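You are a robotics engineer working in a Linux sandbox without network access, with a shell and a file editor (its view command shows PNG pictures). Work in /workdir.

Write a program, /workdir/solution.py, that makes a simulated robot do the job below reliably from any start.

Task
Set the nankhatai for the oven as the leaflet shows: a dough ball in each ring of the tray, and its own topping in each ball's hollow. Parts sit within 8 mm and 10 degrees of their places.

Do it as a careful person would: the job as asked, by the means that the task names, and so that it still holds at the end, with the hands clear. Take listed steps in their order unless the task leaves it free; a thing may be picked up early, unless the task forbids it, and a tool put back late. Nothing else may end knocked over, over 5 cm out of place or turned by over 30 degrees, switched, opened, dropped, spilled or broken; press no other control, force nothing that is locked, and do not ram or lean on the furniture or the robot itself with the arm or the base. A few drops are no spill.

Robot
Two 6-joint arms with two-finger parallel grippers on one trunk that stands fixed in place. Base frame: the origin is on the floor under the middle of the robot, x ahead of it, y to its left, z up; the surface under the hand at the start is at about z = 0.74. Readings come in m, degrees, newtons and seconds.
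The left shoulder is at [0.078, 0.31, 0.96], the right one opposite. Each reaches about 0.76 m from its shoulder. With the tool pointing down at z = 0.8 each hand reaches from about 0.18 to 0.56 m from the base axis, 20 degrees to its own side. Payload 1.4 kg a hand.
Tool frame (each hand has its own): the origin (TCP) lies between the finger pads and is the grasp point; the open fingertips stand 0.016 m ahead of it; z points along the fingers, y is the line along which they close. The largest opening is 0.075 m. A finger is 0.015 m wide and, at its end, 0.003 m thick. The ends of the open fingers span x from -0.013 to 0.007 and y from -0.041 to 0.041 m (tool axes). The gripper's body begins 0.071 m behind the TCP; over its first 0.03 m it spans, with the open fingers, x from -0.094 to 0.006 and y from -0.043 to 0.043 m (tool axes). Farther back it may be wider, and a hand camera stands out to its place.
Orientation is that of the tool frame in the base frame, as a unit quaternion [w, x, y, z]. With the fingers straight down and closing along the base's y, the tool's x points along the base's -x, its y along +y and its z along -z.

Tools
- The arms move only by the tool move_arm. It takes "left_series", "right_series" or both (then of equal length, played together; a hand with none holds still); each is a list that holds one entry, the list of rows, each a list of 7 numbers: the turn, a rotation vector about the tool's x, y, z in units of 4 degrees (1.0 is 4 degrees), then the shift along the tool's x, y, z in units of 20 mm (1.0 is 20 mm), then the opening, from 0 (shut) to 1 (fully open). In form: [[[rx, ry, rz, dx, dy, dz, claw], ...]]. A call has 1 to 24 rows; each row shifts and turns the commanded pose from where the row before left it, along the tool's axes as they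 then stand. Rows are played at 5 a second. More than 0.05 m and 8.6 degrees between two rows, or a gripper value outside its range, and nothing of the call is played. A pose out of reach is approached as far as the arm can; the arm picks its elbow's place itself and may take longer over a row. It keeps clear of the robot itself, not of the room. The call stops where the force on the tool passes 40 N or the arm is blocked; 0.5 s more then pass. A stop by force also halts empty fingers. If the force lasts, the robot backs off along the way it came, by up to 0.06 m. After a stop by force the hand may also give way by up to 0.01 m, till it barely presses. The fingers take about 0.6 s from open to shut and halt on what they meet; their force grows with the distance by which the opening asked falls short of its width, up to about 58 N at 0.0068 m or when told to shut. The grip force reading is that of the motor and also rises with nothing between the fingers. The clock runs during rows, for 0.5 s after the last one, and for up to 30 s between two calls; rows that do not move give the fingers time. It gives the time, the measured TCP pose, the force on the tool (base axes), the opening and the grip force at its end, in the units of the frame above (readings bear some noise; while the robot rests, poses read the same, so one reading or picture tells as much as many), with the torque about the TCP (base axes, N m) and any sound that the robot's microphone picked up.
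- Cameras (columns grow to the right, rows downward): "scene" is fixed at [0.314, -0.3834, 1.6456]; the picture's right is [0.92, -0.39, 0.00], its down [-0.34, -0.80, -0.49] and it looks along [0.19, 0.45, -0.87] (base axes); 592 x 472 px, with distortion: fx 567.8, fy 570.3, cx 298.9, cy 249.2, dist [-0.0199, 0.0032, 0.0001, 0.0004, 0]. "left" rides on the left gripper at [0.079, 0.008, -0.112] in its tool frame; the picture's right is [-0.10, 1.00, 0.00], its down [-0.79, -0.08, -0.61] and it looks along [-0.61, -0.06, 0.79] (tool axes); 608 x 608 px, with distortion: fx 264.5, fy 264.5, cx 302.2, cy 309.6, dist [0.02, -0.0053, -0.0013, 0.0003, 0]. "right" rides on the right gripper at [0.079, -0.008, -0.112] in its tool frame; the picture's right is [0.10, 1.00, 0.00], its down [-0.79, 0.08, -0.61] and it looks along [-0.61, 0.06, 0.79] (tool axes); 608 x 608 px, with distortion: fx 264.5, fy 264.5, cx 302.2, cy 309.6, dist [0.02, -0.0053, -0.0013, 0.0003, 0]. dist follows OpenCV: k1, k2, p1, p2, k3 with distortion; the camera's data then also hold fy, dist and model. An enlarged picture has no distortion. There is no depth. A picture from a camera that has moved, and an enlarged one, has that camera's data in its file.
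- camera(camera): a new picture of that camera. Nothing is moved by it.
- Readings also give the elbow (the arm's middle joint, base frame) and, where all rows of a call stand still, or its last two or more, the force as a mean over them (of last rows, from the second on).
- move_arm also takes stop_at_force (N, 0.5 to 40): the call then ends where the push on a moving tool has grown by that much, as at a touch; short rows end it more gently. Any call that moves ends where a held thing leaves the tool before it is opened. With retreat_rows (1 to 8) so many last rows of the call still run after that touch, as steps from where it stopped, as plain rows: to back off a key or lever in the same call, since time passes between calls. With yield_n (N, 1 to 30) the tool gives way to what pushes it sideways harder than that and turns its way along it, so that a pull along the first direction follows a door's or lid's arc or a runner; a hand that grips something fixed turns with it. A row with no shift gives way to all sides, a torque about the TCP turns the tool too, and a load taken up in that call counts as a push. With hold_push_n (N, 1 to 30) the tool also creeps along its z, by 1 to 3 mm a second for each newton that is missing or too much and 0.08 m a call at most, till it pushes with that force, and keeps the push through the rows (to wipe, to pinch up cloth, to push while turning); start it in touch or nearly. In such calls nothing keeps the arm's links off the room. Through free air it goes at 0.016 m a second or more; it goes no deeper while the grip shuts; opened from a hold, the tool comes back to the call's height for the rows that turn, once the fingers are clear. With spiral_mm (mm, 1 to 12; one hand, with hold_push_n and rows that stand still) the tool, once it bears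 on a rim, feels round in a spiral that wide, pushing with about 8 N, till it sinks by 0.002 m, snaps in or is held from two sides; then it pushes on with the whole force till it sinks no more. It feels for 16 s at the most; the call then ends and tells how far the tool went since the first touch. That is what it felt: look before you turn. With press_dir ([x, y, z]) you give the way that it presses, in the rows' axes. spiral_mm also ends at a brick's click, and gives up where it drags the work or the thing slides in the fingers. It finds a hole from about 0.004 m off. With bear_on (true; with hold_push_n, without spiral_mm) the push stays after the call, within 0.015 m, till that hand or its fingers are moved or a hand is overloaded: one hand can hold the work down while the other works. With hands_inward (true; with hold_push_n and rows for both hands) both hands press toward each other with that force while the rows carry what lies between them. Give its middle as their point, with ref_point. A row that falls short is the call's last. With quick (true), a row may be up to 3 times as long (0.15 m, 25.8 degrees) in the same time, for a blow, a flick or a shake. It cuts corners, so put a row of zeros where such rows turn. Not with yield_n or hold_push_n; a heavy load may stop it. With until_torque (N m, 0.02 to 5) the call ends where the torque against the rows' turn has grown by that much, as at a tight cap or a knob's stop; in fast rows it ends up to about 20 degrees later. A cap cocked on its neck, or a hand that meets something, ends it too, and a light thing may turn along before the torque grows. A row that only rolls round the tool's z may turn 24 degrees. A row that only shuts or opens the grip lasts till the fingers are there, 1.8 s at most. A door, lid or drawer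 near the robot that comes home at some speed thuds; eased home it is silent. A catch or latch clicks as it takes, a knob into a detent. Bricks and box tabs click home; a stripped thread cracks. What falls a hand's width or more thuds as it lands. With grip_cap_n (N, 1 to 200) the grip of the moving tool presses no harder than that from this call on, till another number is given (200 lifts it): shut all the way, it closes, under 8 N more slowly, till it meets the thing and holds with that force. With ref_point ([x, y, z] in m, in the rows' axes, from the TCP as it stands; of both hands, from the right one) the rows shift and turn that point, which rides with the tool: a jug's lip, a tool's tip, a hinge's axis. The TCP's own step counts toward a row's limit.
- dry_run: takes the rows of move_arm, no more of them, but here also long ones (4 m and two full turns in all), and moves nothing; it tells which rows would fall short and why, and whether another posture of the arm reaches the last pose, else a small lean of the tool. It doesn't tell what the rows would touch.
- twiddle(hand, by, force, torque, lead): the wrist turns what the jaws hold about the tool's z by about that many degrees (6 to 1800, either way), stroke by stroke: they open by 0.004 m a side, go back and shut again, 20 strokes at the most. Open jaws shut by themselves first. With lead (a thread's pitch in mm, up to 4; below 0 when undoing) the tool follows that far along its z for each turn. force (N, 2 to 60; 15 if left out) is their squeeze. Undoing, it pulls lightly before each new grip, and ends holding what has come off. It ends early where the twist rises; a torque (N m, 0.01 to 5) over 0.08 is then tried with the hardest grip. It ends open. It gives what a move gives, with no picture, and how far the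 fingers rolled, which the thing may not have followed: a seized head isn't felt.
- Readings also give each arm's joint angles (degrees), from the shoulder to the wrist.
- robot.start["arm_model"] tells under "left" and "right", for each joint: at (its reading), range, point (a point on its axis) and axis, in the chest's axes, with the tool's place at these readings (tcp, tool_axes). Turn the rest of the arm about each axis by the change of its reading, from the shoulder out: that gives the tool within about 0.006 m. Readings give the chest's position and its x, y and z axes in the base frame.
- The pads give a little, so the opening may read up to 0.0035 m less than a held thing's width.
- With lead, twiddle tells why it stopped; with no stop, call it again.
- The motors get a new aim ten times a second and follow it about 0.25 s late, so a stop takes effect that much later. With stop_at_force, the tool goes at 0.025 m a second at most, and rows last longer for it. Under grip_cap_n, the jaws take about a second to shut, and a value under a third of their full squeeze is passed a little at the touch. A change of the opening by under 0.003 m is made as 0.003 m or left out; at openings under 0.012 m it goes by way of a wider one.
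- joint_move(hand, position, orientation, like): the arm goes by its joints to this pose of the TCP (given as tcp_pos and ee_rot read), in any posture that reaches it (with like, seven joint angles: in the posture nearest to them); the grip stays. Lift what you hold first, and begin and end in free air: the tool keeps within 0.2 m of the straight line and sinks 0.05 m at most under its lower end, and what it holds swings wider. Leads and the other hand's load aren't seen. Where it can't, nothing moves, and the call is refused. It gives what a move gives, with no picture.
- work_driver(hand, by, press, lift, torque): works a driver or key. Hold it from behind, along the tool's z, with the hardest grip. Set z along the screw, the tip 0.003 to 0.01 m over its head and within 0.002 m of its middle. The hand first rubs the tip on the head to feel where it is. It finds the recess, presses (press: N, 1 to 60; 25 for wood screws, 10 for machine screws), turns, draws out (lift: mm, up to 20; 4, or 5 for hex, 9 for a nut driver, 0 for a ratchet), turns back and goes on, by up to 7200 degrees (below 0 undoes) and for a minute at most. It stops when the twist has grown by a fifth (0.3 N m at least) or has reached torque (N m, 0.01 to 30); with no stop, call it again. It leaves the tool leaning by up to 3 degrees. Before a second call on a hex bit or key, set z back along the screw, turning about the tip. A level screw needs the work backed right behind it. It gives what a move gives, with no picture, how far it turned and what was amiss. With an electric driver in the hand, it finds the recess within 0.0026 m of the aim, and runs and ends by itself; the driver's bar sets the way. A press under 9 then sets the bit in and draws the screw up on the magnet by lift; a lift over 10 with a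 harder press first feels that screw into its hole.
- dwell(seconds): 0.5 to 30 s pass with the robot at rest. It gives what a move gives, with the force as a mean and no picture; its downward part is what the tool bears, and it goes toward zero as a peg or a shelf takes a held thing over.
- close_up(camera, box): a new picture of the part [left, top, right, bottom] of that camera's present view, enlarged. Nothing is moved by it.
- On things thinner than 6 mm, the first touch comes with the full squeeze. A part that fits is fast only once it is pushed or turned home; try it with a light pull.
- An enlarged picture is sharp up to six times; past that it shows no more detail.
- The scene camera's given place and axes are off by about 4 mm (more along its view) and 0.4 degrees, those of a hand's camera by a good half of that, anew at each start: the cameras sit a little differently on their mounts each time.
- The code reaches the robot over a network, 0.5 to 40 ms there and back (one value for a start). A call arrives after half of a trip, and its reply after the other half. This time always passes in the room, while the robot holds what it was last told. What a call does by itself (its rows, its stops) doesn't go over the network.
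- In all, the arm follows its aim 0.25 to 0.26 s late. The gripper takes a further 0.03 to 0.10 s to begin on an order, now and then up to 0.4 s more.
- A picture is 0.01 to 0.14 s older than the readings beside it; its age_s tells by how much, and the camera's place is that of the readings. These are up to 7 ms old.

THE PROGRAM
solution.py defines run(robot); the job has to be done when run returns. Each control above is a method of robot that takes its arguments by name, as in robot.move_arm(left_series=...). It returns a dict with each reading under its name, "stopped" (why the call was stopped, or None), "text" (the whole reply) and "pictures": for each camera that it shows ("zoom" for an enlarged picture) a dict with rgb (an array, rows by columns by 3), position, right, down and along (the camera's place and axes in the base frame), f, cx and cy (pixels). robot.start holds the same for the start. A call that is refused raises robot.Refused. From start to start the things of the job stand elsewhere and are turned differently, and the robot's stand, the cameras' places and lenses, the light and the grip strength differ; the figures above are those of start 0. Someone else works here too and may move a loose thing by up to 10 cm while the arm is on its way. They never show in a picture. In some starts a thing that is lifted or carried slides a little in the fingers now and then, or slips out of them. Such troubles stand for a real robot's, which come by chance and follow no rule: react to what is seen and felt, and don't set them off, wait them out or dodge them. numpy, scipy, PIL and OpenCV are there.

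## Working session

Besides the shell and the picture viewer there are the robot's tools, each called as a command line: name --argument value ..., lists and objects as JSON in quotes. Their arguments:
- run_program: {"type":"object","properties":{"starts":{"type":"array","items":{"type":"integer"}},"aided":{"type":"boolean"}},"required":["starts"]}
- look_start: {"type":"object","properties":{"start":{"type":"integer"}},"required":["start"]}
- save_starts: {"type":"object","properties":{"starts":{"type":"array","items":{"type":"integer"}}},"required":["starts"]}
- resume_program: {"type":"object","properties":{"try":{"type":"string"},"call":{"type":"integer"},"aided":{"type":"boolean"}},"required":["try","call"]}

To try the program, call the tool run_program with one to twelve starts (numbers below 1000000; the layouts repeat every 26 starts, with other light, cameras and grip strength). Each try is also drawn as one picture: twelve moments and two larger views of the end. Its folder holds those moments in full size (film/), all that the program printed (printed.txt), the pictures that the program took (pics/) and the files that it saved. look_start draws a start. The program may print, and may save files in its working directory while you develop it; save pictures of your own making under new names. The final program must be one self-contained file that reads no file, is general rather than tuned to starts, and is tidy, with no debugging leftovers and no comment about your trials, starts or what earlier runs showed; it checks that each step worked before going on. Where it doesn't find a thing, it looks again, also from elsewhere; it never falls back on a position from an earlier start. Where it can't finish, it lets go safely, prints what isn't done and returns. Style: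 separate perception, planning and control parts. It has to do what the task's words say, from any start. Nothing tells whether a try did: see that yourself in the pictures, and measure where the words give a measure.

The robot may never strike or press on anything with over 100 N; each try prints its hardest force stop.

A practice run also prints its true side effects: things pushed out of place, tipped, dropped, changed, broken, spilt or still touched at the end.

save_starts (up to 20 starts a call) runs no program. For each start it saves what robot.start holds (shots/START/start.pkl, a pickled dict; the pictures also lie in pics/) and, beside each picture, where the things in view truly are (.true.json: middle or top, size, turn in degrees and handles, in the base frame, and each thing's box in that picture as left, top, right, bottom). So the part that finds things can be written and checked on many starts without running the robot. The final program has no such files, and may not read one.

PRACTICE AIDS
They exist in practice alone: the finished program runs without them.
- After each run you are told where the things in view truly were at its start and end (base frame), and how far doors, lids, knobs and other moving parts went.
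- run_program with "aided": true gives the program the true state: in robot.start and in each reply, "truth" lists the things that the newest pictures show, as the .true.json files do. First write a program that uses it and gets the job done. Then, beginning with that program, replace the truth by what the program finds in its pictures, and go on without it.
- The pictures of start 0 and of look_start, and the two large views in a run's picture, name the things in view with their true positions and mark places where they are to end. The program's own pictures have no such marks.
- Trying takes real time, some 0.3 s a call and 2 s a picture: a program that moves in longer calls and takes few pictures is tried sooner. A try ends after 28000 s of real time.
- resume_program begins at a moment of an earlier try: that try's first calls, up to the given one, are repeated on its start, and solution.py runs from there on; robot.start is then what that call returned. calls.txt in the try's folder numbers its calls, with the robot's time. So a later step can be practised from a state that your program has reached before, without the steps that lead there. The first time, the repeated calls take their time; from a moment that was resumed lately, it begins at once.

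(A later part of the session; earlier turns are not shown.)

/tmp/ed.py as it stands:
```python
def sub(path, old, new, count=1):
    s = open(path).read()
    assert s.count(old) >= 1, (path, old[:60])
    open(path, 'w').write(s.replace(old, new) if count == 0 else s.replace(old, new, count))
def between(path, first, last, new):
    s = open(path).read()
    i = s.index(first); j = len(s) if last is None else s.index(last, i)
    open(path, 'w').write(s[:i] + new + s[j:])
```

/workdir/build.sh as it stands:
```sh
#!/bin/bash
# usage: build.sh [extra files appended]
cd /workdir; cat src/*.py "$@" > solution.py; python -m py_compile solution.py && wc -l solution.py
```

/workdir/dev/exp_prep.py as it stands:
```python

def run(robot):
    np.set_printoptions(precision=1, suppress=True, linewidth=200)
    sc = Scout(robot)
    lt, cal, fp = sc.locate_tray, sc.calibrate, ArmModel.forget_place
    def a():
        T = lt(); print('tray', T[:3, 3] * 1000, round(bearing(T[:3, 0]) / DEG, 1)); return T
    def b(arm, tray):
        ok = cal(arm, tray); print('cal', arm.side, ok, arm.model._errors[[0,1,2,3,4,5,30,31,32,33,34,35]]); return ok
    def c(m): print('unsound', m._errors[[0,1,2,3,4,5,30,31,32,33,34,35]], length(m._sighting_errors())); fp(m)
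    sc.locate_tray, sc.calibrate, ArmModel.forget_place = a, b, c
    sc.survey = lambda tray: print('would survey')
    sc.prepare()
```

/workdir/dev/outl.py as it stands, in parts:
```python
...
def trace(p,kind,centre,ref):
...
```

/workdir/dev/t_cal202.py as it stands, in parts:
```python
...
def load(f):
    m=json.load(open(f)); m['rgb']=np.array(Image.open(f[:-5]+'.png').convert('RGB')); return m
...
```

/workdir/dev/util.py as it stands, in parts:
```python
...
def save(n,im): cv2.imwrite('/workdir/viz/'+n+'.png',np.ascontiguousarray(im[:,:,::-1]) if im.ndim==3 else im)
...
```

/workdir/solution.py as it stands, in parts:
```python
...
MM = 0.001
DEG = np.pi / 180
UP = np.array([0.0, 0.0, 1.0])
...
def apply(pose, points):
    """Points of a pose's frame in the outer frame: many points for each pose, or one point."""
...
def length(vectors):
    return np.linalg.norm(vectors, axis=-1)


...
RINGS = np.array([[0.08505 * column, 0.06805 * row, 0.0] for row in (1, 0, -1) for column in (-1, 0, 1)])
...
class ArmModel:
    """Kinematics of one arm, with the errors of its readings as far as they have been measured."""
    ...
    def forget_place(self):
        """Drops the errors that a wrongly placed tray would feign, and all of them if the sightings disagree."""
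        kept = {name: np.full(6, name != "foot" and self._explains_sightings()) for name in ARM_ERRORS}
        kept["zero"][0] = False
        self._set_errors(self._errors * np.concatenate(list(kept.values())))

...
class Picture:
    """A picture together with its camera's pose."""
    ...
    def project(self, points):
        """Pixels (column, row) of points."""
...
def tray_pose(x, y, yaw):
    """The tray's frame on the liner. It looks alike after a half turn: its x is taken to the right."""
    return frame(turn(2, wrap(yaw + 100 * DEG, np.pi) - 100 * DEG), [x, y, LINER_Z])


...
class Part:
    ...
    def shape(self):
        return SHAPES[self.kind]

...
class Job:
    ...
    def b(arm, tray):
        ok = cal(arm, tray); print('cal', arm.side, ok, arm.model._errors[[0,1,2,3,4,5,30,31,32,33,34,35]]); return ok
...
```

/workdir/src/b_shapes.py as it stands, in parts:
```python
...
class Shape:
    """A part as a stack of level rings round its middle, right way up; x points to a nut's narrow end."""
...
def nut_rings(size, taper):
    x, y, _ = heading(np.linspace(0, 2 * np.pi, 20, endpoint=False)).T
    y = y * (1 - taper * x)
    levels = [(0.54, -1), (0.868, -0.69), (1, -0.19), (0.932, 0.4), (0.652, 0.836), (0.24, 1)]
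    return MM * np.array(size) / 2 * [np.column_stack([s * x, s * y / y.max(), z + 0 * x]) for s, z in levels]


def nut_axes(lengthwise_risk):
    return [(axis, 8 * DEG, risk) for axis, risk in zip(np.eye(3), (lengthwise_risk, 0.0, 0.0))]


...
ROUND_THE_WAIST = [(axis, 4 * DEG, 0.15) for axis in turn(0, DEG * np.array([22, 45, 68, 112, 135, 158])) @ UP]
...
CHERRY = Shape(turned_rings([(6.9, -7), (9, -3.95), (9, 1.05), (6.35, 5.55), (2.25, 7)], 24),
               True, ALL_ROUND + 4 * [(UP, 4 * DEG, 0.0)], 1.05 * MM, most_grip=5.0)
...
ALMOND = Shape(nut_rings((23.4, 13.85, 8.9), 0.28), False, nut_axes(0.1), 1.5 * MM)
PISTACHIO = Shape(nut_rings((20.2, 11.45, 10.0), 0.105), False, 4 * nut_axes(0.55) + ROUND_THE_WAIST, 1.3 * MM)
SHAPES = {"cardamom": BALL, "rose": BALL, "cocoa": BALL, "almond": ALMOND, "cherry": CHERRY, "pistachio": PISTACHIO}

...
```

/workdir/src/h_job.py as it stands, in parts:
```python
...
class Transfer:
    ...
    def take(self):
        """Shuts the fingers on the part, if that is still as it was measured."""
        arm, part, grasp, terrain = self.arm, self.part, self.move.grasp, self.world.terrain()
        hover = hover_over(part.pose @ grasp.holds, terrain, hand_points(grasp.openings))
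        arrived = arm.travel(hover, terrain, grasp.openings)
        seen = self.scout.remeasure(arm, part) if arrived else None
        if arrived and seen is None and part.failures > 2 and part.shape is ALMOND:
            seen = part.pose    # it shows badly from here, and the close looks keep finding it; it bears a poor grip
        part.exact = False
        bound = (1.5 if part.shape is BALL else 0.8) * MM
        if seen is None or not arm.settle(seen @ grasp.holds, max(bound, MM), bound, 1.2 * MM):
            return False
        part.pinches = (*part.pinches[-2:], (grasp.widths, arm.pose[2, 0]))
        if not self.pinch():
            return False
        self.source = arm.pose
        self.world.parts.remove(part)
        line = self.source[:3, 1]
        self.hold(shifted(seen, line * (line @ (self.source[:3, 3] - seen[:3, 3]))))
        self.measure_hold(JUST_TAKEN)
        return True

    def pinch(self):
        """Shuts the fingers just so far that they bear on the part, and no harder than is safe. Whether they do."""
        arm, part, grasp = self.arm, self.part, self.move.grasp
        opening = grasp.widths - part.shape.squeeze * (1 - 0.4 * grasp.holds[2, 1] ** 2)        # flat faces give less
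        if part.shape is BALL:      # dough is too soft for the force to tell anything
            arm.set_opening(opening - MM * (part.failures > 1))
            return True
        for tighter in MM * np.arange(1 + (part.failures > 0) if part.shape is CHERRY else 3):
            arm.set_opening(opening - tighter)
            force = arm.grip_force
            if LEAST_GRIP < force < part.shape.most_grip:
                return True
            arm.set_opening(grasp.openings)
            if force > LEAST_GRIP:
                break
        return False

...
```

resume_program --try "041_start202" --call 2 --aided true

```text
start 202: the program crashed; ended at 6 s after 0 calls; force stops 0; side effects: none; picture: runs/042_start202/film.png
truly, at the start (base frame, m): lined oven tray middle [0.513, 0.173, 0.746], turned -89.0 degrees; cardamom dough ball middle [0.535, 0.47, 0.756], turned -90.0 degrees; whole almond middle [0.592, -0.099, 0.752], turned 147.0 degrees; cardamom dough ball middle [0.618, 0.387, 0.756], turned -72.0 degrees; whole almond middle [0.612, -0.134, 0.752], turned 160.0 degrees; cardamom dough ball middle [0.433, 0.557, 0.756], turned -28.0 degrees; whole almond middle [0.49, -0.099, 0.752], turned 7.0 degrees; rose dough ball middle [0.433, 0.408, 0.756], turned 80.0 degrees; candied cherry middle [0.447, -0.115, 0.755], turned 35.0 degrees; rose dough ball middle [0.527, 0.573, 0.756], turned 139.0 degrees; candied cherry middle [0.394, -0.185, 0.748], turned 150.0 degrees; rose dough ball middle [0.609, 0.47, 0.756], turned -90.0 degrees; candied cherry middle [0.527, -0.091, 0.755], turned -114.0 degrees; cocoa dough ball middle [0.609, 0.544, 0.756], turned -90.0 degrees; pistachio kernel middle [0.472, -0.171, 0.753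], turned 121.0 degrees; cocoa dough ball middle [0.461, 0.47, 0.756], turned -90.0 degrees
truly, at the end (base frame, m): lined oven tray middle [0.513, 0.173, 0.746], turned -89.0 degrees; cardamom dough ball middle [0.535, 0.47, 0.756], turned -90.0 degrees; whole almond middle [0.592, -0.099, 0.752], turned 147.0 degrees; cardamom dough ball middle [0.618, 0.387, 0.756], turned -72.0 degrees; whole almond middle [0.612, -0.134, 0.752], turned 160.0 degrees; cardamom dough ball middle [0.433, 0.557, 0.756], turned -28.0 degrees; whole almond middle [0.49, -0.099, 0.752], turned 7.0 degrees; rose dough ball middle [0.433, 0.408, 0.756], turned 80.0 degrees; candied cherry middle [0.447, -0.115, 0.755], turned 35.0 degrees; rose dough ball middle [0.527, 0.573, 0.756], turned 139.0 degrees; candied cherry middle [0.394, -0.185, 0.748], turned 150.0 degrees; rose dough ball middle [0.609, 0.47, 0.756], turned -90.0 degrees; candied cherry middle [0.527, -0.091, 0.755], turned -114.0 degrees; cocoa dough ball middle [0.609, 0.544, 0.756], turned -90.0 degrees; pistachio kernel middle [0.472, -0.171, 0.753], turned 121.0 degrees; cocoa dough ball middle [0.461, 0.47, 0.756], turned -90.0 degrees
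Traceback (most recent call last):
  File "solution.py", line 2387, in run
    sc = Scout(robot)
  File "solution.py", line 1925, in __init__
    self.arms = {side: Arm(robot, side) for side in RESTS}
                       ~~~^^^^^^^^^^^^^
  File "solution.py", line 1734, in __init__
    self._lens = Picture(robot.start["pictures"][side])
                         ~~~~~~~~~~~~~~~~~~~~~~~^^^^^^
KeyError: 'left'
```

```bash
cd /workdir; sed -i 's/^    sc = Scout(robot)/    robot.start["pictures"] = {s: robot.camera(camera=s)["pictures"][s] for s in ("left", "right")}\n    sc = Scout(robot)/' dev/exp_prep.py; ./build.sh dev/exp_prep.py
```

```text
2397 solution.py
```

resume_program --try "041_start202" --call 2 --aided true

```text
start 202: the program ran to its end; ended at 174 s after 85 calls; force stops 0; side effects: none; picture: runs/043_start202/film.png
truly, at the start (base frame, m): lined oven tray middle [0.513, 0.173, 0.746], turned -89.0 degrees; cardamom dough ball middle [0.535, 0.47, 0.756], turned -90.0 degrees; whole almond middle [0.592, -0.099, 0.752], turned 147.0 degrees; cardamom dough ball middle [0.618, 0.387, 0.756], turned -72.0 degrees; whole almond middle [0.612, -0.134, 0.752], turned 160.0 degrees; cardamom dough ball middle [0.433, 0.557, 0.756], turned -28.0 degrees; whole almond middle [0.49, -0.099, 0.752], turned 7.0 degrees; rose dough ball middle [0.433, 0.408, 0.756], turned 80.0 degrees; candied cherry middle [0.447, -0.115, 0.755], turned 35.0 degrees; rose dough ball middle [0.527, 0.573, 0.756], turned 139.0 degrees; candied cherry middle [0.394, -0.185, 0.748], turned 150.0 degrees; rose dough ball middle [0.609, 0.47, 0.756], turned -90.0 degrees; candied cherry middle [0.527, -0.091, 0.755], turned -114.0 degrees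; cocoa dough ball middle [0.609, 0.544, 0.756], turned -90.0 degrees; pistachio kernel middle [0.472, -0.171, 0.753], turned 121.0 degrees; cocoa dough ball middle [0.461, 0.47, 0.756], turned -90.0 degrees
truly, at the end (base frame, m): lined oven tray middle [0.513, 0.173, 0.746], turned -89.0 degrees; cardamom dough ball middle [0.535, 0.47, 0.756], turned -90.0 degrees; whole almond middle [0.592, -0.099, 0.752], turned 147.0 degrees; cardamom dough ball middle [0.618, 0.387, 0.756], turned -72.0 degrees; whole almond middle [0.612, -0.134, 0.752], turned 160.0 degrees; cardamom dough ball middle [0.433, 0.557, 0.756], turned -28.0 degrees; whole almond middle [0.49, -0.099, 0.752], turned 7.0 degrees; rose dough ball middle [0.433, 0.408, 0.756], turned 80.0 degrees; candied cherry middle [0.447, -0.115, 0.755], turned 35.0 degrees; rose dough ball middle [0.527, 0.573, 0.756], turned 139.0 degrees; candied cherry middle [0.394, -0.185, 0.748], turned 150.0 degrees; rose dough ball middle [0.609, 0.47, 0.756], turned -90.0 degrees; candied cherry middle [0.527, -0.091, 0.755], turned -114.0 degrees; cocoa dough ball middle [0.609, 0.544, 0.756], turned -90.0 degrees; pistachio kernel middle [0.472, -0.171, 0.753], turned 121.0 degrees; cocoa dough ball middle [0.461, 0.47, 0.756], turned -90.0 degrees
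tray [515.  174.8 744. ] -81.3
unsound [-2.6 -0.1  0.   0.6  0.5 -2.7 -0.2 -4.6 -0.1  0.  -0.3  2.6] [1.8 1.3 1.9 1.  3.3 1.9 1.2 1.9 1.6 1.3]
cal left False [-0.  -0.1  0.   0.6  0.5 -2.7 -0.  -0.  -0.   0.  -0.   0. ]
tray [503.6 181.1 744. ] -89.2
cal left True [-0.  -0.   0.   0.6  0.5 -2.7 -0.1  0.  -0.1 -0.  -0.3  0. ]
cal right True [-0.1  0.2 -0.2 -0.6 -1.   1.5 -1.   0.  -0.1 -0.2 -0.6 -0.1]
tray [503.5 180.8 744. ] -89.2
would survey
```

```bash
cd /workdir; python - <<'E'
import glob,re
for f in sorted(glob.glob('runs/03[0-7]*/trace.txt')):
    if '034' in f: continue
    kind=None;seq=[]
    for l in open(f):
        m=re.search(r'PLAN (\w+) (\w+) w([\d.]+)',l)
        if m: kind,w=m[1],float(m[3])
        m=re.search(r'opening ([\d.]+) -> ([\d.]+) calls (\d) ([\d.]+)s grip ([\d.]+)',l)
        if m and kind=='pistachio':
            if float(m[1])<w+0.5: seq.append('%s>%s/%sN'%(m[1],m[2],m[5]))
        elif 'slip stop' not in l:
            if len(seq)>1 or any(float(s.split('/')[1][:-1])>5.5 for s in seq): print(f[5:17],w,seq,l.split(']')[1].strip()[:18], re.findall(r'w[\d.]+/[\d.]+N',l))
            seq=[]
E
sed -n 2555,2575p runs/041_start205/calls.txt | tr '\n' ';'; python - <<'E'
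from PIL import Image
N=[2596,2599,2601,2609,2613,2616,2622,2625,2627,2638,2641,2647]
W=Image.new('RGB',(6*260,520))
for i,n in enumerate(N): W.paste(Image.open(f'/workdir/runs/041_start205/pics/{n}_zoom.png').convert('RGB').resize((260,260)),(i%6*260,i//6*260))
W.save('/workdir/viz/a.png')
E
```

```text
030_start55/ 10.0 ['9.2>9.0/0.3N', '8.2>8.7/2.7N'] hold [ 0.0  0.0  0 ['w8.7/2.7N']
030_start55/ 20.2 ['18.9>19.0/0.5N', '17.9>18.8/4.0N'] hold [ 0.5 -0.9 -0 ['w18.8/4.0N']
030_start65/ 11.5 ['10.5>10.8/0.0N', '9.5>10.3/3.4N'] hold [ 0.4 -0.1  0 ['w10.3/3.4N']
030_start71/ 20.2 ['15.1>14.5/0.0N', '14.1>13.6/0.1N', '13.1>12.5/0.1N'] TRANSFER FAILED []
031_start108 20.2 ['18.9>19.7/1.2N', '17.9>18.4/4.6N'] hold [-0.4 -0.4 -0 ['w18.4/4.6N']
031_start108 20.2 ['18.9>19.7/1.2N', '17.9>18.7/5.7N'] hold [ 0.5  0.2 -0 ['w18.7/5.7N']
031_start111 20.2 ['10.0>10.4/0.8N', '9.0>9.1/5.4N'] hold [ 0.0  0.0  0 ['w9.1/5.4N']
031_start111 11.4 ['10.2>10.9/0.9N', '9.2>9.1/19.9N'] hold [ 0.3  0.4  0 ['w9.1/19.9N']
031_start122 20.2 ['18.9>19.0/0.9N', '17.9>19.0/4.0N'] hold [ 0.3 -0.9 -0 ['w19.0/4.0N']
032_start129 10.0 ['9.9>10.4/0.0N', '8.9>9.6/3.1N'] hold [ 0.0  0.0  0 ['w9.6/3.1N']
032_start133 11.4 ['10.2>10.9/1.0N', '9.2>8.6/18.5N'] hold [ 3.8  8.4 -2 ['w8.6/18.5N']
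032_start133 20.2 ['18.9>19.5/0.1N', '17.9>19.2/3.1N'] hold [-0.4 -1.0 -0 ['w19.2/3.1N']
032_start133 10.0 ['9.2>9.9/0.0N', '8.2>9.0/4.7N'] hold [ 0.0  0.0  0 ['w9.0/4.7N']
032_start133 10.0 ['9.2>8.0/21.8N'] hold [ 0.0  0.0  0 ['w8.0/21.8N']
032_start133 11.1 ['10.2>10.6/0.0N', '9.2>9.6/1.6N'] hold [ 1.5 -4.7 -2 ['w9.6/1.6N']
032_start133 11.1 ['10.2>9.9/1.1N', '9.2>9.9/0.1N', '8.2>9.0/3.8N'] hold [ 0.0  0.0  0 ['w9.0/3.8N']
032_start133 20.2 ['18.9>19.5/0.3N', '17.9>18.6/4.8N'] hold [-0.3  0.7 -0 ['w18.6/4.8N']
032_start133 20.2 ['10.5>10.2/0.8N', '9.5>9.6/5.5N'] hold [ 0.0  0.0  0 ['w9.6/5.5N']
032_start133 10.0 ['9.2>9.3/0.6N', '8.2>9.0/1.5N'] hold [ 0.0  0.0  0 ['w9.0/1.5N']
032_start133 11.5 ['10.5>10.9/0.0N', '9.5>9.9/0.2N', '8.5>9.3/1.8N'] hold [ -1.2 -10.1  ['w9.3/1.8N']
032_start137 20.2 ['10.5>10.1/0.0N', '17.5>17.1/0.1N', '9.5>10.1/0.2N', '17.5>17.1/0.1N', '8.5>8.4/0.3N', '17.5>17.4/0.0N'] TRANSFER FAILED []
032_start137 20.2 ['10.5>10.4/0.1N', '20.5>20.2/0.0N', '9.5>9.0/2.3N'] hold [ 0.0  0.0  0 ['w9.0/2.3N']
032_start137 20.2 ['10.5>10.6/0.2N', '17.5>17.6/0.1N', '9.5>9.8/1.9N'] hold [ 0.0  0.0  0 ['w9.8/1.9N']
032_start137 20.2 ['10.0>10.4/0.2N', '9.0>10.4/0.1N', '8.0>9.0/2.6N'] hold [ 0.6 -0.3  0 ['w9.0/2.6N']
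032_start143 11.4 ['10.2>10.5/0.0N', '9.2>9.1/1.2N', '8.2>8.4/3.9N'] hold [ 0.0  0.0  0 ['w8.4/3.9N']
032_start143 20.2 ['18.9>19.6/0.8N', '17.9>17.5/0.1N', '16.9>16.4/0.3N'] TRANSFER FAILED []
032_start143 20.2 ['18.9>18.5/0.8N', '17.9>17.8/0.7N', '16.9>16.8/0.1N'] TRANSFER FAILED []
032_start143 10.0 ['9.2>8.0/22.0N'] hold [ 0.0  0.0  0 ['w8.0/22.0N']
032_start143 20.2 ['18.9>19.6/1.2N', '17.9>18.5/4.9N'] hold [ 0.9  0.0  0 ['w18.5/4.9N']
032_start143 20.2 ['18.9>18.9/0.1N', '17.9>17.8/0.0N', '16.9>16.8/0.0N'] TRANSFER FAILED []
032_start143 20.2 ['18.9>18.9/0.1N', '17.9>17.8/0.1N', '16.9>17.1/0.0N'] TRANSFER FAILED []
032_start143 20.2 ['18.9>18.9/0.1N', '17.9>17.8/0.0N', '16.9>16.8/0.1N'] TRANSFER FAILED []
032_start143 20.2 ['18.9>18.5/0.1N', '17.9>17.8/0.1N', '16.9>16.8/0.1N'] TRANSFER FAILED []
032_start143 20.2 ['18.9>19.6/0.8N', '17.9>18.5/6.0N'] hold [ 0.0  0.0  0 ['w18.5/6.0N']
032_start143 20.2 ['18.9>19.2/0.1N', '17.9>18.2/0.0N', '16.9>17.1/0.1N'] TRANSFER FAILED []
035_start153 11.4 ['10.2>10.3/0.2N', '9.2>8.6/0.2N', '8.2>7.7/0.6N'] hold [ 0.0  0.0  0 ['w7.7/0.6N']
035_start153 11.4 ['10.2>10.6/0.3N', '9.2>9.8/3.6N'] hold [ 0.2  0.7 -0 ['w9.8/3.6N']
036_start162 20.2 ['18.9>19.4/0.2N', '17.9>18.9/2.2N'] hold [-0.3  0.4  0 ['w18.9/2.2N']
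036_start162 20.2 ['16.4>16.2/0.0N', '15.4>15.1/0.0N', '14.4>14.3/0.0N'] TRANSFER FAILED []
036_start162 20.2 ['17.0>17.0/0.0N', '16.0>15.9/0.0N', '15.0>15.1/0.0N'] TRANSFER FAILED []
036_start162 20.2 ['16.9>16.5/0.0N', '15.9>15.7/0.0N', '14.9>14.6/0.0N'] TRANSFER FAILED []
036_start162 20.2 ['9.9>10.0/0.2N', '8.9>8.4/0.5N', '7.9>8.9/0.2N'] TRANSFER FAILED []
036_start162 20.2 ['10.0>10.5/0.3N', '9.0>9.5/3.7N'] hold [ 0.5 -0.1  0 ['w9.5/3.7N']
036_start162 20.2 ['18.9>18.9/0.0N', '17.9>18.9/5.2N'] hold [ 0.1  0.2 -0 ['w18.9/5.2N']
036_start162 20.2 ['16.9>16.7/0.0N', '15.9>15.9/0.0N', '14.9>14.9/0.1N'] TRANSFER FAILED []
036_start162 20.2 ['16.8>17.0/0.1N', '15.8>16.2/0.2N', '14.8>15.1/0.1N'] TRANSFER FAILED []
036_start162 20.2 ['17.0>16.7/0.1N', '16.0>15.9/0.1N', '15.0>14.9/0.1N'] TRANSFER FAILED []
036_start162 11.5 ['10.6>11.1/0.0N', '9.6>10.5/2.0N'] hold [ 2.7 -3.2 -7 ['w10.5/2.0N']
036_start162 11.4 ['10.2>10.3/0.5N', '9.2>8.9/0.6N'] hold [ 0.0  0.0  0 ['w8.9/0.6N']
036_start163 20.2 ['18.9>19.1/0.5N', '17.9>18.5/1.4N'] hold [-0.5 -0.4 -0 ['w18.5/1.4N']
036_start163 20.2 ['18.9>19.1/0.2N', '17.9>18.3/0.6N'] hold [-0.5  0.2 -0 ['w18.3/0.6N']
037_start175 11.5 ['10.5>10.0/0.0N', '9.5>10.0/0.1N', '8.5>8.4/0.1N'] TRANSFER FAILED []
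2555 5332.8 s close_up;2556 5332.9 s camera;2557 5338.4 s move_arm;2558 5338.4 s close_up;2559 5343.6 s move_arm;2560 5343.6 s close_up;2561 5346.6 s move_arm;2562 5346.6 s close_up;2563 5352.4 s move_arm;2564 5352.4 s close_up;2565 5356.3 s move_arm;2566 5356.3 s close_up;2567 5357.6 s move_arm;2568 5362.6 s move_arm;2569 5362.6 s camera;2570 5365.2 s move_arm;2571 5365.3 s camera;2572 5368.1 s move_arm;2573 5368.1 s camera;2574 5370.6 s move_arm;2575 5370.6 s camera;
```

View /workdir/viz/a.png

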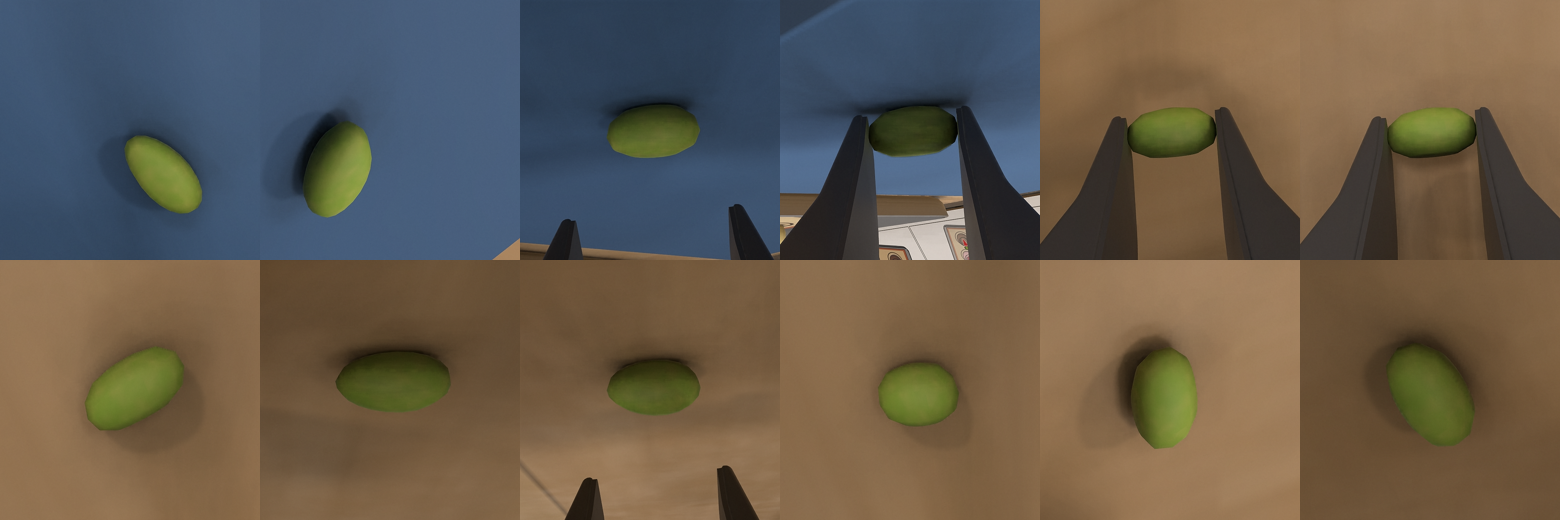

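```bash
cd /workdir; python - <<'E'
exec(open('/tmp/ed.py').read())
sub('src/h_job.py','''        for tighter in MM * np.arange(1 + (part.failures > 0) if part.shape is CHERRY else 3):
''','''        for tighter in MM * np.arange({ALMOND: 3, PISTACHIO: 2, CHERRY: 1 + (part.failures > 0)}[part.shape]):
''')
sub('src/b_shapes.py','''PISTACHIO = Shape(nut_rings((20.2, 11.45, 10.0), 0.105), False, 4 * nut_axes(0.55) + ROUND_THE_WAIST, 1.3 * MM)
''','''PISTACHIO = Shape(nut_rings((20.2, 11.45, 10.0), 0.105), False, 4 * nut_axes(0.55) + ROUND_THE_WAIST, 1.3 * MM,
                  most_grip=6.5)
''')
sub('src/h_job.py','''            seen = part.pose    # it shows badly from here, and the close looks keep finding it; it bears a poor grip
''','''            seen = part.pose    # if it only shows badly from here, the close look must do; an almond is hard enough
''')
E
./build.sh; awk 'length>120' solution.py | wc -l; diff solution_041.py.bak solution.py; python -c "
exec(open('solution.py').read()); print({ALMOND:3,PISTACHIO:2,CHERRY:1}[SHAPES['pistachio']], PISTACHIO.most_grip); m=ArmModel('left'); m.forget_place(); print(m._errors.shape)"; cp -r src src_bak_044
```

```text
2384 solution.py
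0
186c186,187
< PISTACHIO = Shape(nut_rings((20.2, 11.45, 10.0), 0.105), False, 4 * nut_axes(0.55) + ROUND_THE_WAIST, 1.3 * MM)
---
> PISTACHIO = Shape(nut_rings((20.2, 11.45, 10.0), 0.105), False, 4 * nut_axes(0.55) + ROUND_THE_WAIST, 1.3 * MM,
>                   most_grip=6.5)
304,305c305,315
<         """Whether errors of a likely size explain all sightings but one."""
<         return (length(self._sighting_errors()) > 10).sum() <= 1 and abs(self._errors).max() < 4.5
---
>         """Whether errors of a likely size explain the sightings."""
>         return self._explains_sightings() and abs(self._errors).max() < 4.5
> 
>     def forget_place(self):
>         """Drops the errors that a wrongly placed tray would feign, and all of them if the sightings disagree."""
>         kept = {name: np.full(6, name != "foot" and self._explains_sightings()) for name in ARM_ERRORS}
>         kept["zero"][0] = False
>         self._set_errors(self._errors * np.concatenate(list(kept.values())))
> 
>     def _explains_sightings(self):
>         return len(self.sightings) > 6 and (length(self._sighting_errors()) > 10).sum() <= 1
1981,1982c1991,1992
<         if not sound:
<             arm.model = ArmModel(arm.side)
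---
>         if not sound:       # the rest still helps this hand to place the tray, should the scene camera not see it
>             model.forget_place()
2107c2117,2120
<         seen = self.scout.remeasure(arm, part) if arm.travel(hover, terrain, grasp.openings) else None
---
>         arrived = arm.travel(hover, terrain, grasp.openings)
>         seen = self.scout.remeasure(arm, part) if arrived else None
>         if arrived and seen is None and part.failures > 2 and part.shape is ALMOND:
>             seen = part.pose    # if it only shows badly from here, the close look must do; an almond is hard enough
2129c2142
<         for tighter in MM * np.arange(1 + (part.failures > 0) if part.shape is CHERRY else 3):
---
>         for tighter in MM * np.arange({ALMOND: 3, PISTACHIO: 2, CHERRY: 1 + (part.failures > 0)}[part.shape]):
2 6.5
(36,)
```

run_program --starts '[228,210]' --aided false

```text
start 228: the program ran to its end; ended at 1548 s after 838 calls; force stops 0; side effects: none; picture: runs/044_start228/film.png
truly, at the start (base frame, m): lined oven tray middle [0.513, 0.173, 0.746], turned -89.0 degrees; cardamom dough ball middle [0.535, 0.47, 0.756], turned -90.0 degrees; whole almond middle [0.592, -0.099, 0.752], turned 147.0 degrees; cardamom dough ball middle [0.618, 0.387, 0.756], turned -72.0 degrees; whole almond middle [0.612, -0.134, 0.752], turned 160.0 degrees; cardamom dough ball middle [0.433, 0.557, 0.756], turned -28.0 degrees; whole almond middle [0.49, -0.099, 0.752], turned 7.0 degrees; rose dough ball middle [0.433, 0.408, 0.756], turned 80.0 degrees; candied cherry middle [0.447, -0.115, 0.755], turned 35.0 degrees; rose dough ball middle [0.527, 0.573, 0.756], turned 139.0 degrees; candied cherry middle [0.394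, -0.185, 0.748], turned 150.0 degrees; rose dough ball middle [0.609, 0.47, 0.756], turned -90.0 degrees; candied cherry middle [0.527, -0.091, 0.755], turned -114.0 degrees; cocoa dough ball middle [0.609, 0.544, 0.756], turned -90.0 degrees; pistachio kernel middle [0.472, -0.171, 0.753], turned 121.0 degrees; cocoa dough ball middle [0.461, 0.47, 0.756], turned -90.0 degrees
truly, at the end (base frame, m): lined oven tray middle [0.513, 0.173, 0.746], turned -89.0 degrees; cardamom dough ball middle [0.58, 0.175, 0.752], turned -135.0 degrees; whole almond middle [0.584, 0.257, 0.762], turned -90.0 degrees; cardamom dough ball middle [0.582, 0.088, 0.752], turned -135.0 degrees; whole almond middle [0.58, 0.174, 0.762], turned -88.0 degrees; cardamom dough ball middle [0.58, 0.258, 0.752], turned 98.0 degrees; whole almond middle [0.583, 0.088, 0.762], turned -90.0 degrees; rose dough ball middle [0.51, 0.261, 0.752], turned 38.0 degrees; candied cherry middle [0.512, 0.173, 0.764], turned 125.0 degrees; rose dough ball middle [0.513, 0.173, 0.752], turned 94.0 degrees; candied cherry middle [0.513, 0.09, 0.764], turned 95.0 degrees; rose dough ball middle [0.511, 0.089, 0.752], turned -133.0 degrees; candied cherry middle [0.51, 0.262, 0.764], turned -84.0 degrees; cocoa dough ball middle [0.443, 0.088, 0.752], turned 180.0 degrees; pistachio kernel middle [0.446, 0.255, 0.762], turned -89.0 degrees; cocoa dough ball middle [0.447, 0.255, 0.752], turned -43.0 degrees
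all parts are in place

start 210: the program ran to its end; ended at 1549 s after 847 calls; force stops 0; side effects: none; picture: runs/044_start210/film.png
truly, at the start (base frame, m): lined oven tray middle [0.549, 0.034, 0.746], turned -84.0 degrees; cardamom dough ball middle [0.533, 0.343, 0.756], turned -92.0 degrees; whole almond middle [0.576, -0.149, 0.749], turned -132.0 degrees; cardamom dough ball middle [0.636, 0.237, 0.756], turned -33.0 degrees; whole almond middle [0.459, -0.345, 0.752], turned -107.0 degrees; cardamom dough ball middle [0.463, 0.42, 0.756], turned -92.0 degrees; whole almond middle [0.609, -0.215, 0.752], turned -18.0 degrees; rose dough ball middle [0.464, 0.254, 0.756], turned 167.0 degrees; candied cherry middle [0.399, -0.248, 0.747], turned 70.0 degrees; rose dough ball middle [0.537, 0.417, 0.756], turned -92.0 degrees; candied cherry middle [0.571, -0.203, 0.755], turned -46.0 degrees; rose dough ball middle [0.625, 0.327, 0.756], turned 38.0 degrees; candied cherry middle [0.392, -0.19, 0.749], turned -101.0 degrees; cocoa dough ball middle [0.611, 0.414, 0.756], turned -92.0 degrees; pistachio kernel middle [0.489, -0.167, 0.753], turned -23.0 degrees; cocoa dough ball middle [0.438, 0.354, 0.756], turned 89.0 degrees
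truly, at the end (base frame, m): lined oven tray middle [0.549, 0.034, 0.746], turned -84.0 degrees; cardamom dough ball middle [0.618, 0.041, 0.752], turned -130.0 degrees; whole almond middle [0.606, 0.125, 0.762], turned -84.0 degrees; cardamom dough ball middle [0.625, -0.044, 0.752], turned -29.0 degrees; whole almond middle [0.625, -0.044, 0.762], turned -85.0 degrees; cardamom dough ball middle [0.607, 0.126, 0.752], turned -101.0 degrees; whole almond middle [0.618, 0.042, 0.762], turned -83.0 degrees; rose dough ball middle [0.54, 0.12, 0.752], turned 143.0 degrees; candied cherry middle [0.559, -0.051, 0.764], turned 76.0 degrees; rose dough ball middle [0.55, 0.034, 0.752], turned -89.0 degrees; candied cherry middle [0.549, 0.032, 0.764], turned 6.0 degrees; rose dough ball middle [0.56, -0.051, 0.752], turned -6.0 degrees; candied cherry middle [0.539, 0.122, 0.764], turned -173.0 degrees; cocoa dough ball middle [0.49, -0.058, 0.752], turned -145.0 degrees; pistachio kernel middle [0.489, -0.057, 0.762], turned -83.0 degrees; cocoa dough ball middle [0.473, 0.111, 0.752], turned 81.0 degrees
all parts are in place
```

run_program --starts '[211,212,213,214]' --aided false

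```text
start 211: the program ran to its end; ended at 1552 s after 853 calls; force stops 0; side effects: none; picture: runs/045_start211/film.png
truly, at the start (base frame, m): lined oven tray middle [0.547, 0.12, 0.746], turned -89.0 degrees; cardamom dough ball middle [0.535, 0.421, 0.756], turned -90.0 degrees; whole almond middle [0.507, -0.142, 0.752], turned 55.0 degrees; cardamom dough ball middle [0.593, 0.333, 0.756], turned 11.0 degrees; whole almond middle [0.594, -0.152, 0.752], turned 146.0 degrees; cardamom dough ball middle [0.473, 0.51, 0.756], turned 2.0 degrees; whole almond middle [0.61, -0.113, 0.752], turned 166.0 degrees; rose dough ball middle [0.471, 0.341, 0.756], turned 69.0 degrees; candied cherry middle [0.431, -0.204, 0.755], turned 36.0 degrees; rose dough ball middle [0.535, 0.495, 0.756], turned -90.0 degrees; candied cherry middle [0.528, -0.069, 0.755], turned -11.0 degrees; rose dough ball middle [0.631, 0.408, 0.756], turned -108.0 degrees; candied cherry middle [0.437, -0.255, 0.747], turned 160.0 degrees; cocoa dough ball middle [0.623, 0.497, 0.756], turned -40.0 degrees; pistachio kernel middle [0.506, -0.287, 0.745], turned -1.0 degrees; cocoa dough ball middle [0.415, 0.413, 0.755], turned 135.0 degrees
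truly, at the end (base frame, m): lined oven tray middle [0.547, 0.12, 0.746], turned -89.0 degrees; cardamom dough ball middle [0.615, 0.12, 0.752], turned -179.0 degrees; whole almond middle [0.612, 0.205, 0.762], turned -88.0 degrees; cardamom dough ball middle [0.616, 0.036, 0.752], turned 19.0 degrees; whole almond middle [0.617, 0.121, 0.762], turned -89.0 degrees; cardamom dough ball middle [0.612, 0.205, 0.752], turned -72.0 degrees; whole almond middle [0.614, 0.035, 0.762], turned -88.0 degrees; rose dough ball middle [0.545, 0.204, 0.752], turned -97.0 degrees; candied cherry middle [0.546, 0.206, 0.764], turned 97.0 degrees; rose dough ball middle [0.547, 0.119, 0.752], turned 2.0 degrees; candied cherry middle [0.55, 0.035, 0.764], turned 20.0 degrees; rose dough ball middle [0.548, 0.034, 0.752], turned -127.0 degrees; candied cherry middle [0.547, 0.12, 0.764], turned 114.0 degrees; cocoa dough ball middle [0.48, 0.033, 0.752], turned -113.0 degrees; pistachio kernel middle [0.481, 0.033, 0.762], turned -88.0 degrees; cocoa dough ball middle [0.477, 0.204, 0.752], turned 15.0 degrees
all parts are in place

start 212: the program ran to its end; ended at 1499 s after 834 calls; force stops 0; side effects: none; picture: runs/045_start212/film.png
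truly, at the start (base frame, m): lined oven tray middle [0.527, 0.248, 0.746], turned -89.0 degrees; cardamom dough ball middle [0.538, 0.541, 0.756], turned -96.0 degrees; whole almond middle [0.424, -0.135, 0.746], turned -80.0 degrees; cardamom dough ball middle [0.604, 0.459, 0.756], turned -96.0 degrees; whole almond middle [0.438, 0.033, 0.752], turned -38.0 degrees; cardamom dough ball middle [0.427, 0.623, 0.755], turned -118.0 degrees; whole almond middle [0.574, -0.047, 0.752], turned 149.0 degrees; rose dough ball middle [0.447, 0.46, 0.756], turned -27.0 degrees; candied cherry middle [0.492, -0.144, 0.755], turned 13.0 degrees; rose dough ball middle [0.546, 0.614, 0.756], turned -96.0 degrees; candied cherry middle [0.51, 0.064, 0.748], turned -158.0 degrees; rose dough ball middle [0.612, 0.533, 0.756], turned -96.0 degrees; candied cherry middle [0.583, -0.108, 0.755], turned 95.0 degrees; cocoa dough ball middle [0.62, 0.606, 0.756], turned -96.0 degrees; pistachio kernel middle [0.526, -0.131, 0.753], turned -65.0 degrees; cocoa dough ball middle [0.435, 0.562, 0.756], turned 176.0 degrees
truly, at the end (base frame, m): lined oven tray middle [0.527, 0.248, 0.746], turned -89.0 degrees; cardamom dough ball middle [0.597, 0.249, 0.752], turned -123.0 degrees; whole almond middle [0.593, 0.335, 0.762], turned -88.0 degrees; cardamom dough ball middle [0.597, 0.166, 0.752], turned -124.0 degrees; whole almond middle [0.597, 0.249, 0.762], turned -90.0 degrees; cardamom dough ball middle [0.593, 0.334, 0.752], turned 90.0 degrees; whole almond middle [0.597, 0.167, 0.762], turned -88.0 degrees; rose dough ball middle [0.527, 0.333, 0.752], turned 140.0 degrees; candied cherry middle [0.528, 0.248, 0.764], turned 59.0 degrees; rose dough ball middle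 [0.528, 0.248, 0.752], turned -142.0 degrees; candied cherry middle [0.526, 0.332, 0.764], turned 109.0 degrees; rose dough ball middle [0.528, 0.163, 0.752], turned -98.0 degrees; candied cherry middle [0.525, 0.162, 0.764], turned 94.0 degrees; cocoa dough ball middle [0.46, 0.161, 0.752], turned -111.0 degrees; pistachio kernel middle [0.46, 0.248, 0.762], turned -89.0 degrees; cocoa dough ball middle [0.458, 0.332, 0.752], turned 162.0 degrees
all parts are in place

start 213: the program ran to its end; ended at 1993 s after 1078 calls; force stops 0; side effects: none; picture: runs/045_start213/film.png
truly, at the start (base frame, m): lined oven tray middle [0.54, 0.125, 0.746], turned -90.0 degrees; cardamom dough ball middle [0.542, 0.429, 0.756], turned -92.0 degrees; whole almond middle [0.444, -0.101, 0.752], turned 125.0 degrees; cardamom dough ball middle [0.651, 0.316, 0.756], turned 50.0 degrees; whole almond middle [0.594, -0.152, 0.752], turned -15.0 degrees; cardamom dough ball middle [0.426, 0.527, 0.755], turned -133.0 degrees; whole almond middle [0.444, -0.217, 0.752], turned -127.0 degrees; rose dough ball middle [0.443, 0.327, 0.756], turned 173.0 degrees; candied cherry middle [0.497, -0.038, 0.747], turned 12.0 degrees; rose dough ball middle [0.528, 0.526, 0.756], turned 9.0 degrees; candied cherry middle [0.654, -0.206, 0.747], turned -134.0 degrees; rose dough ball middle [0.616, 0.427, 0.756], turned -92.0 degrees; candied cherry middle [0.484, -0.112, 0.755], turned 89.0 degrees; cocoa dough ball middle [0.613, 0.524, 0.756], turned -14.0 degrees; pistachio kernel middle [0.542, -0.137, 0.753], turned -111.0 degrees; cocoa dough ball middle [0.468, 0.431, 0.756], turned -92.0 degrees
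truly, at the end (base frame, m): lined oven tray middle [0.54, 0.125, 0.746], turned -90.0 degrees; cardamom dough ball middle [0.608, 0.126, 0.752], turned -77.0 degrees; whole almond middle [0.608, 0.124, 0.762], turned -89.0 degrees; cardamom dough ball middle [0.608, 0.039, 0.752], turned -11.0 degrees; whole almond middle [0.607, 0.04, 0.762], turned -90.0 degrees; cardamom dough ball middle [0.608, 0.211, 0.752], turned 96.0 degrees; whole almond middle [0.609, 0.21, 0.762], turned -91.0 degrees; rose dough ball middle [0.54, 0.21, 0.752], turned 8.0 degrees; candied cherry middle [0.541, 0.126, 0.764], turned 71.0 degrees; rose dough ball middle [0.54, 0.125, 0.752], turned -22.0 degrees; candied cherry middle [0.725, -0.181, 0.747], turned -24.0 degrees; rose dough ball middle [0.539, 0.04, 0.752], turned -136.0 degrees; candied cherry middle [0.539, 0.21, 0.764], turned 104.0 degrees; cocoa dough ball middle [0.47, 0.125, 0.752], turned -44.0 degrees; pistachio kernel middle [0.472, 0.04, 0.762], turned -91.0 degrees; cocoa dough ball middle [0.473, 0.211, 0.752], turned -122.0 degrees
not in place: 1 cherry

start 214: the program ran to its end; ended at 1601 s after 881 calls; force stops 0; side effects: none; picture: runs/045_start214/film.png
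truly, at the start (base frame, m): lined oven tray middle [0.54, 0.125, 0.746], turned -90.0 degrees; cardamom dough ball middle [0.54, 0.384, 0.756], turned -131.0 degrees; whole almond middle [0.518, -0.049, 0.752], turned 20.0 degrees; cardamom dough ball middle [0.609, 0.346, 0.756], turned -90.0 degrees; whole almond middle [0.575, -0.1, 0.752], turned 93.0 degrees; cardamom dough ball middle [0.461, 0.494, 0.756], turned -90.0 degrees; whole almond middle [0.595, -0.211, 0.752], turned -1.0 degrees; rose dough ball middle [0.52, 0.525, 0.756], turned -7.0 degrees; candied cherry middle [0.431, -0.051, 0.755], turned -140.0 degrees; rose dough ball middle [0.534, 0.455, 0.756], turned -127.0 degrees; candied cherry middle [0.494, -0.157, 0.755], turned 55.0 degrees; rose dough ball middle [0.609, 0.42, 0.756], turned -90.0 degrees; candied cherry middle [0.421, -0.204, 0.755], turned 30.0 degrees; cocoa dough ball middle [0.622, 0.482, 0.756], turned -7.0 degrees; pistachio kernel middle [0.563, -0.21, 0.753], turned -87.0 degrees; cocoa dough ball middle [0.43, 0.334, 0.756], turned -32.0 degrees
truly, at the end (base frame, m): lined oven tray middle [0.54, 0.125, 0.746], turned -90.0 degrees; cardamom dough ball middle [0.607, 0.125, 0.752], turned -109.0 degrees; whole almond middle [0.607, 0.125, 0.762], turned -88.0 degrees; cardamom dough ball middle [0.607, 0.04, 0.752], turned -168.0 degrees; whole almond middle [0.61, 0.211, 0.762], turned -90.0 degrees; cardamom dough ball middle [0.609, 0.211, 0.752], turned 27.0 degrees; whole almond middle [0.607, 0.039, 0.762], turned -89.0 degrees; rose dough ball middle [0.541, 0.21, 0.752], turned -21.0 degrees; candied cherry middle [0.54, 0.209, 0.764], turned 40.0 degrees; rose dough ball middle [0.538, 0.126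, 0.752], turned -23.0 degrees; candied cherry middle [0.538, 0.127, 0.764], turned 86.0 degrees; rose dough ball middle [0.541, 0.039, 0.752], turned -148.0 degrees; candied cherry middle [0.54, 0.04, 0.764], turned 106.0 degrees; cocoa dough ball middle [0.472, 0.04, 0.752], turned -70.0 degrees; pistachio kernel middle [0.472, 0.212, 0.762], turned -92.0 degrees; cocoa dough ball middle [0.473, 0.212, 0.752], turned -94.0 degrees
all parts are in place
```

```bash
cd /workdir; cmp solution.py runs/045_start214/solution.py && echo same; timeout 100 python - <<'E'
import glob,json,numpy as np
from PIL import Image, ImageDraw
num=lambda f:int(f.split('/')[-1].split('_')[0])
R=['041_start206','041_start207','041_start208','041_start209','044_start228','044_start210','045_start211','045_start212','045_start213','045_start214']
tray={206:(.514,.167,-92),207:(.541,.177,-89),208:(.54,.125,-90),209:(.532,.087,-90),228:(.513,.173,-89),210:(.549,.034,-84),211:(.547,.12,-89),212:(.527,.248,-89),213:(.54,.125,-90),214:(.54,.125,-90)}
exec(open('solution.py').read())
W=Image.new('RGB',(1560,5*330))
for k,r in enumerate(R):
    x,y,a=tray[int(r[-3:])]; T=tray_pose(x,y,a*DEG)
    F=sorted([f for f in glob.glob(f'runs/{r}/pics/*.png') if 'zoom' in f],key=num)[-6:]
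    for j,ring in enumerate((6,7,8)):
        c=apply(T,RINGS[ring])+0.018*UP; best=None
        for f in F:
            m=json.load(open(f[:-4]+'.json')); m['rgb']=np.array(Image.open(f).convert('RGB')); p=Picture(m)
            d=length(p.project(c)-np.array(m['rgb'].shape[1::-1])/2)
            if best is None or d<best[0]: best=(d,f,p)
        _,f,p=best; h=p.rgb.shape[0]
        p0=p.project(c); e=p.project(c+0.012*T[:3,0])-p0
        im=Image.open(f).convert('RGB').resize((260,260)); D=ImageDraw.Draw(im); s=260/h
        o=np.array([130,130]); D.line([tuple(o-e*s*1.6),tuple(o+e*s*1.6)],fill=(0,255,255)); q=o+e*s*1.6; D.ellipse([q[0]-3,q[1]-3,q[0]+3,q[1]+3],fill=(0,255,255))
        D.text((2,2),f'{r[-3:]} ring {ring} pic {num(f)}',fill=(255,255,0)); W.paste(im,((k%2)*780+j*260,k//2*270))
W.crop((0,0,1560,1350)).save('viz/a.png')
F=sorted(glob.glob('runs/045_start213/pics/*zoom.png'),key=num)
red=[f for f in F if 560<num(f)<1000]
W=Image.new('RGB',(1600,100*((len(red)+15)//16)))
for i,f in enumerate(red):
    im=Image.open(f).convert('RGB').resize((100,100)); ImageDraw.Draw(im).text((1,0),str(num(f)),fill=(0,255,255)); W.paste(im,(i%16*100,i//16*100))
W.save('viz/b.png')
E
```

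```text
same
```

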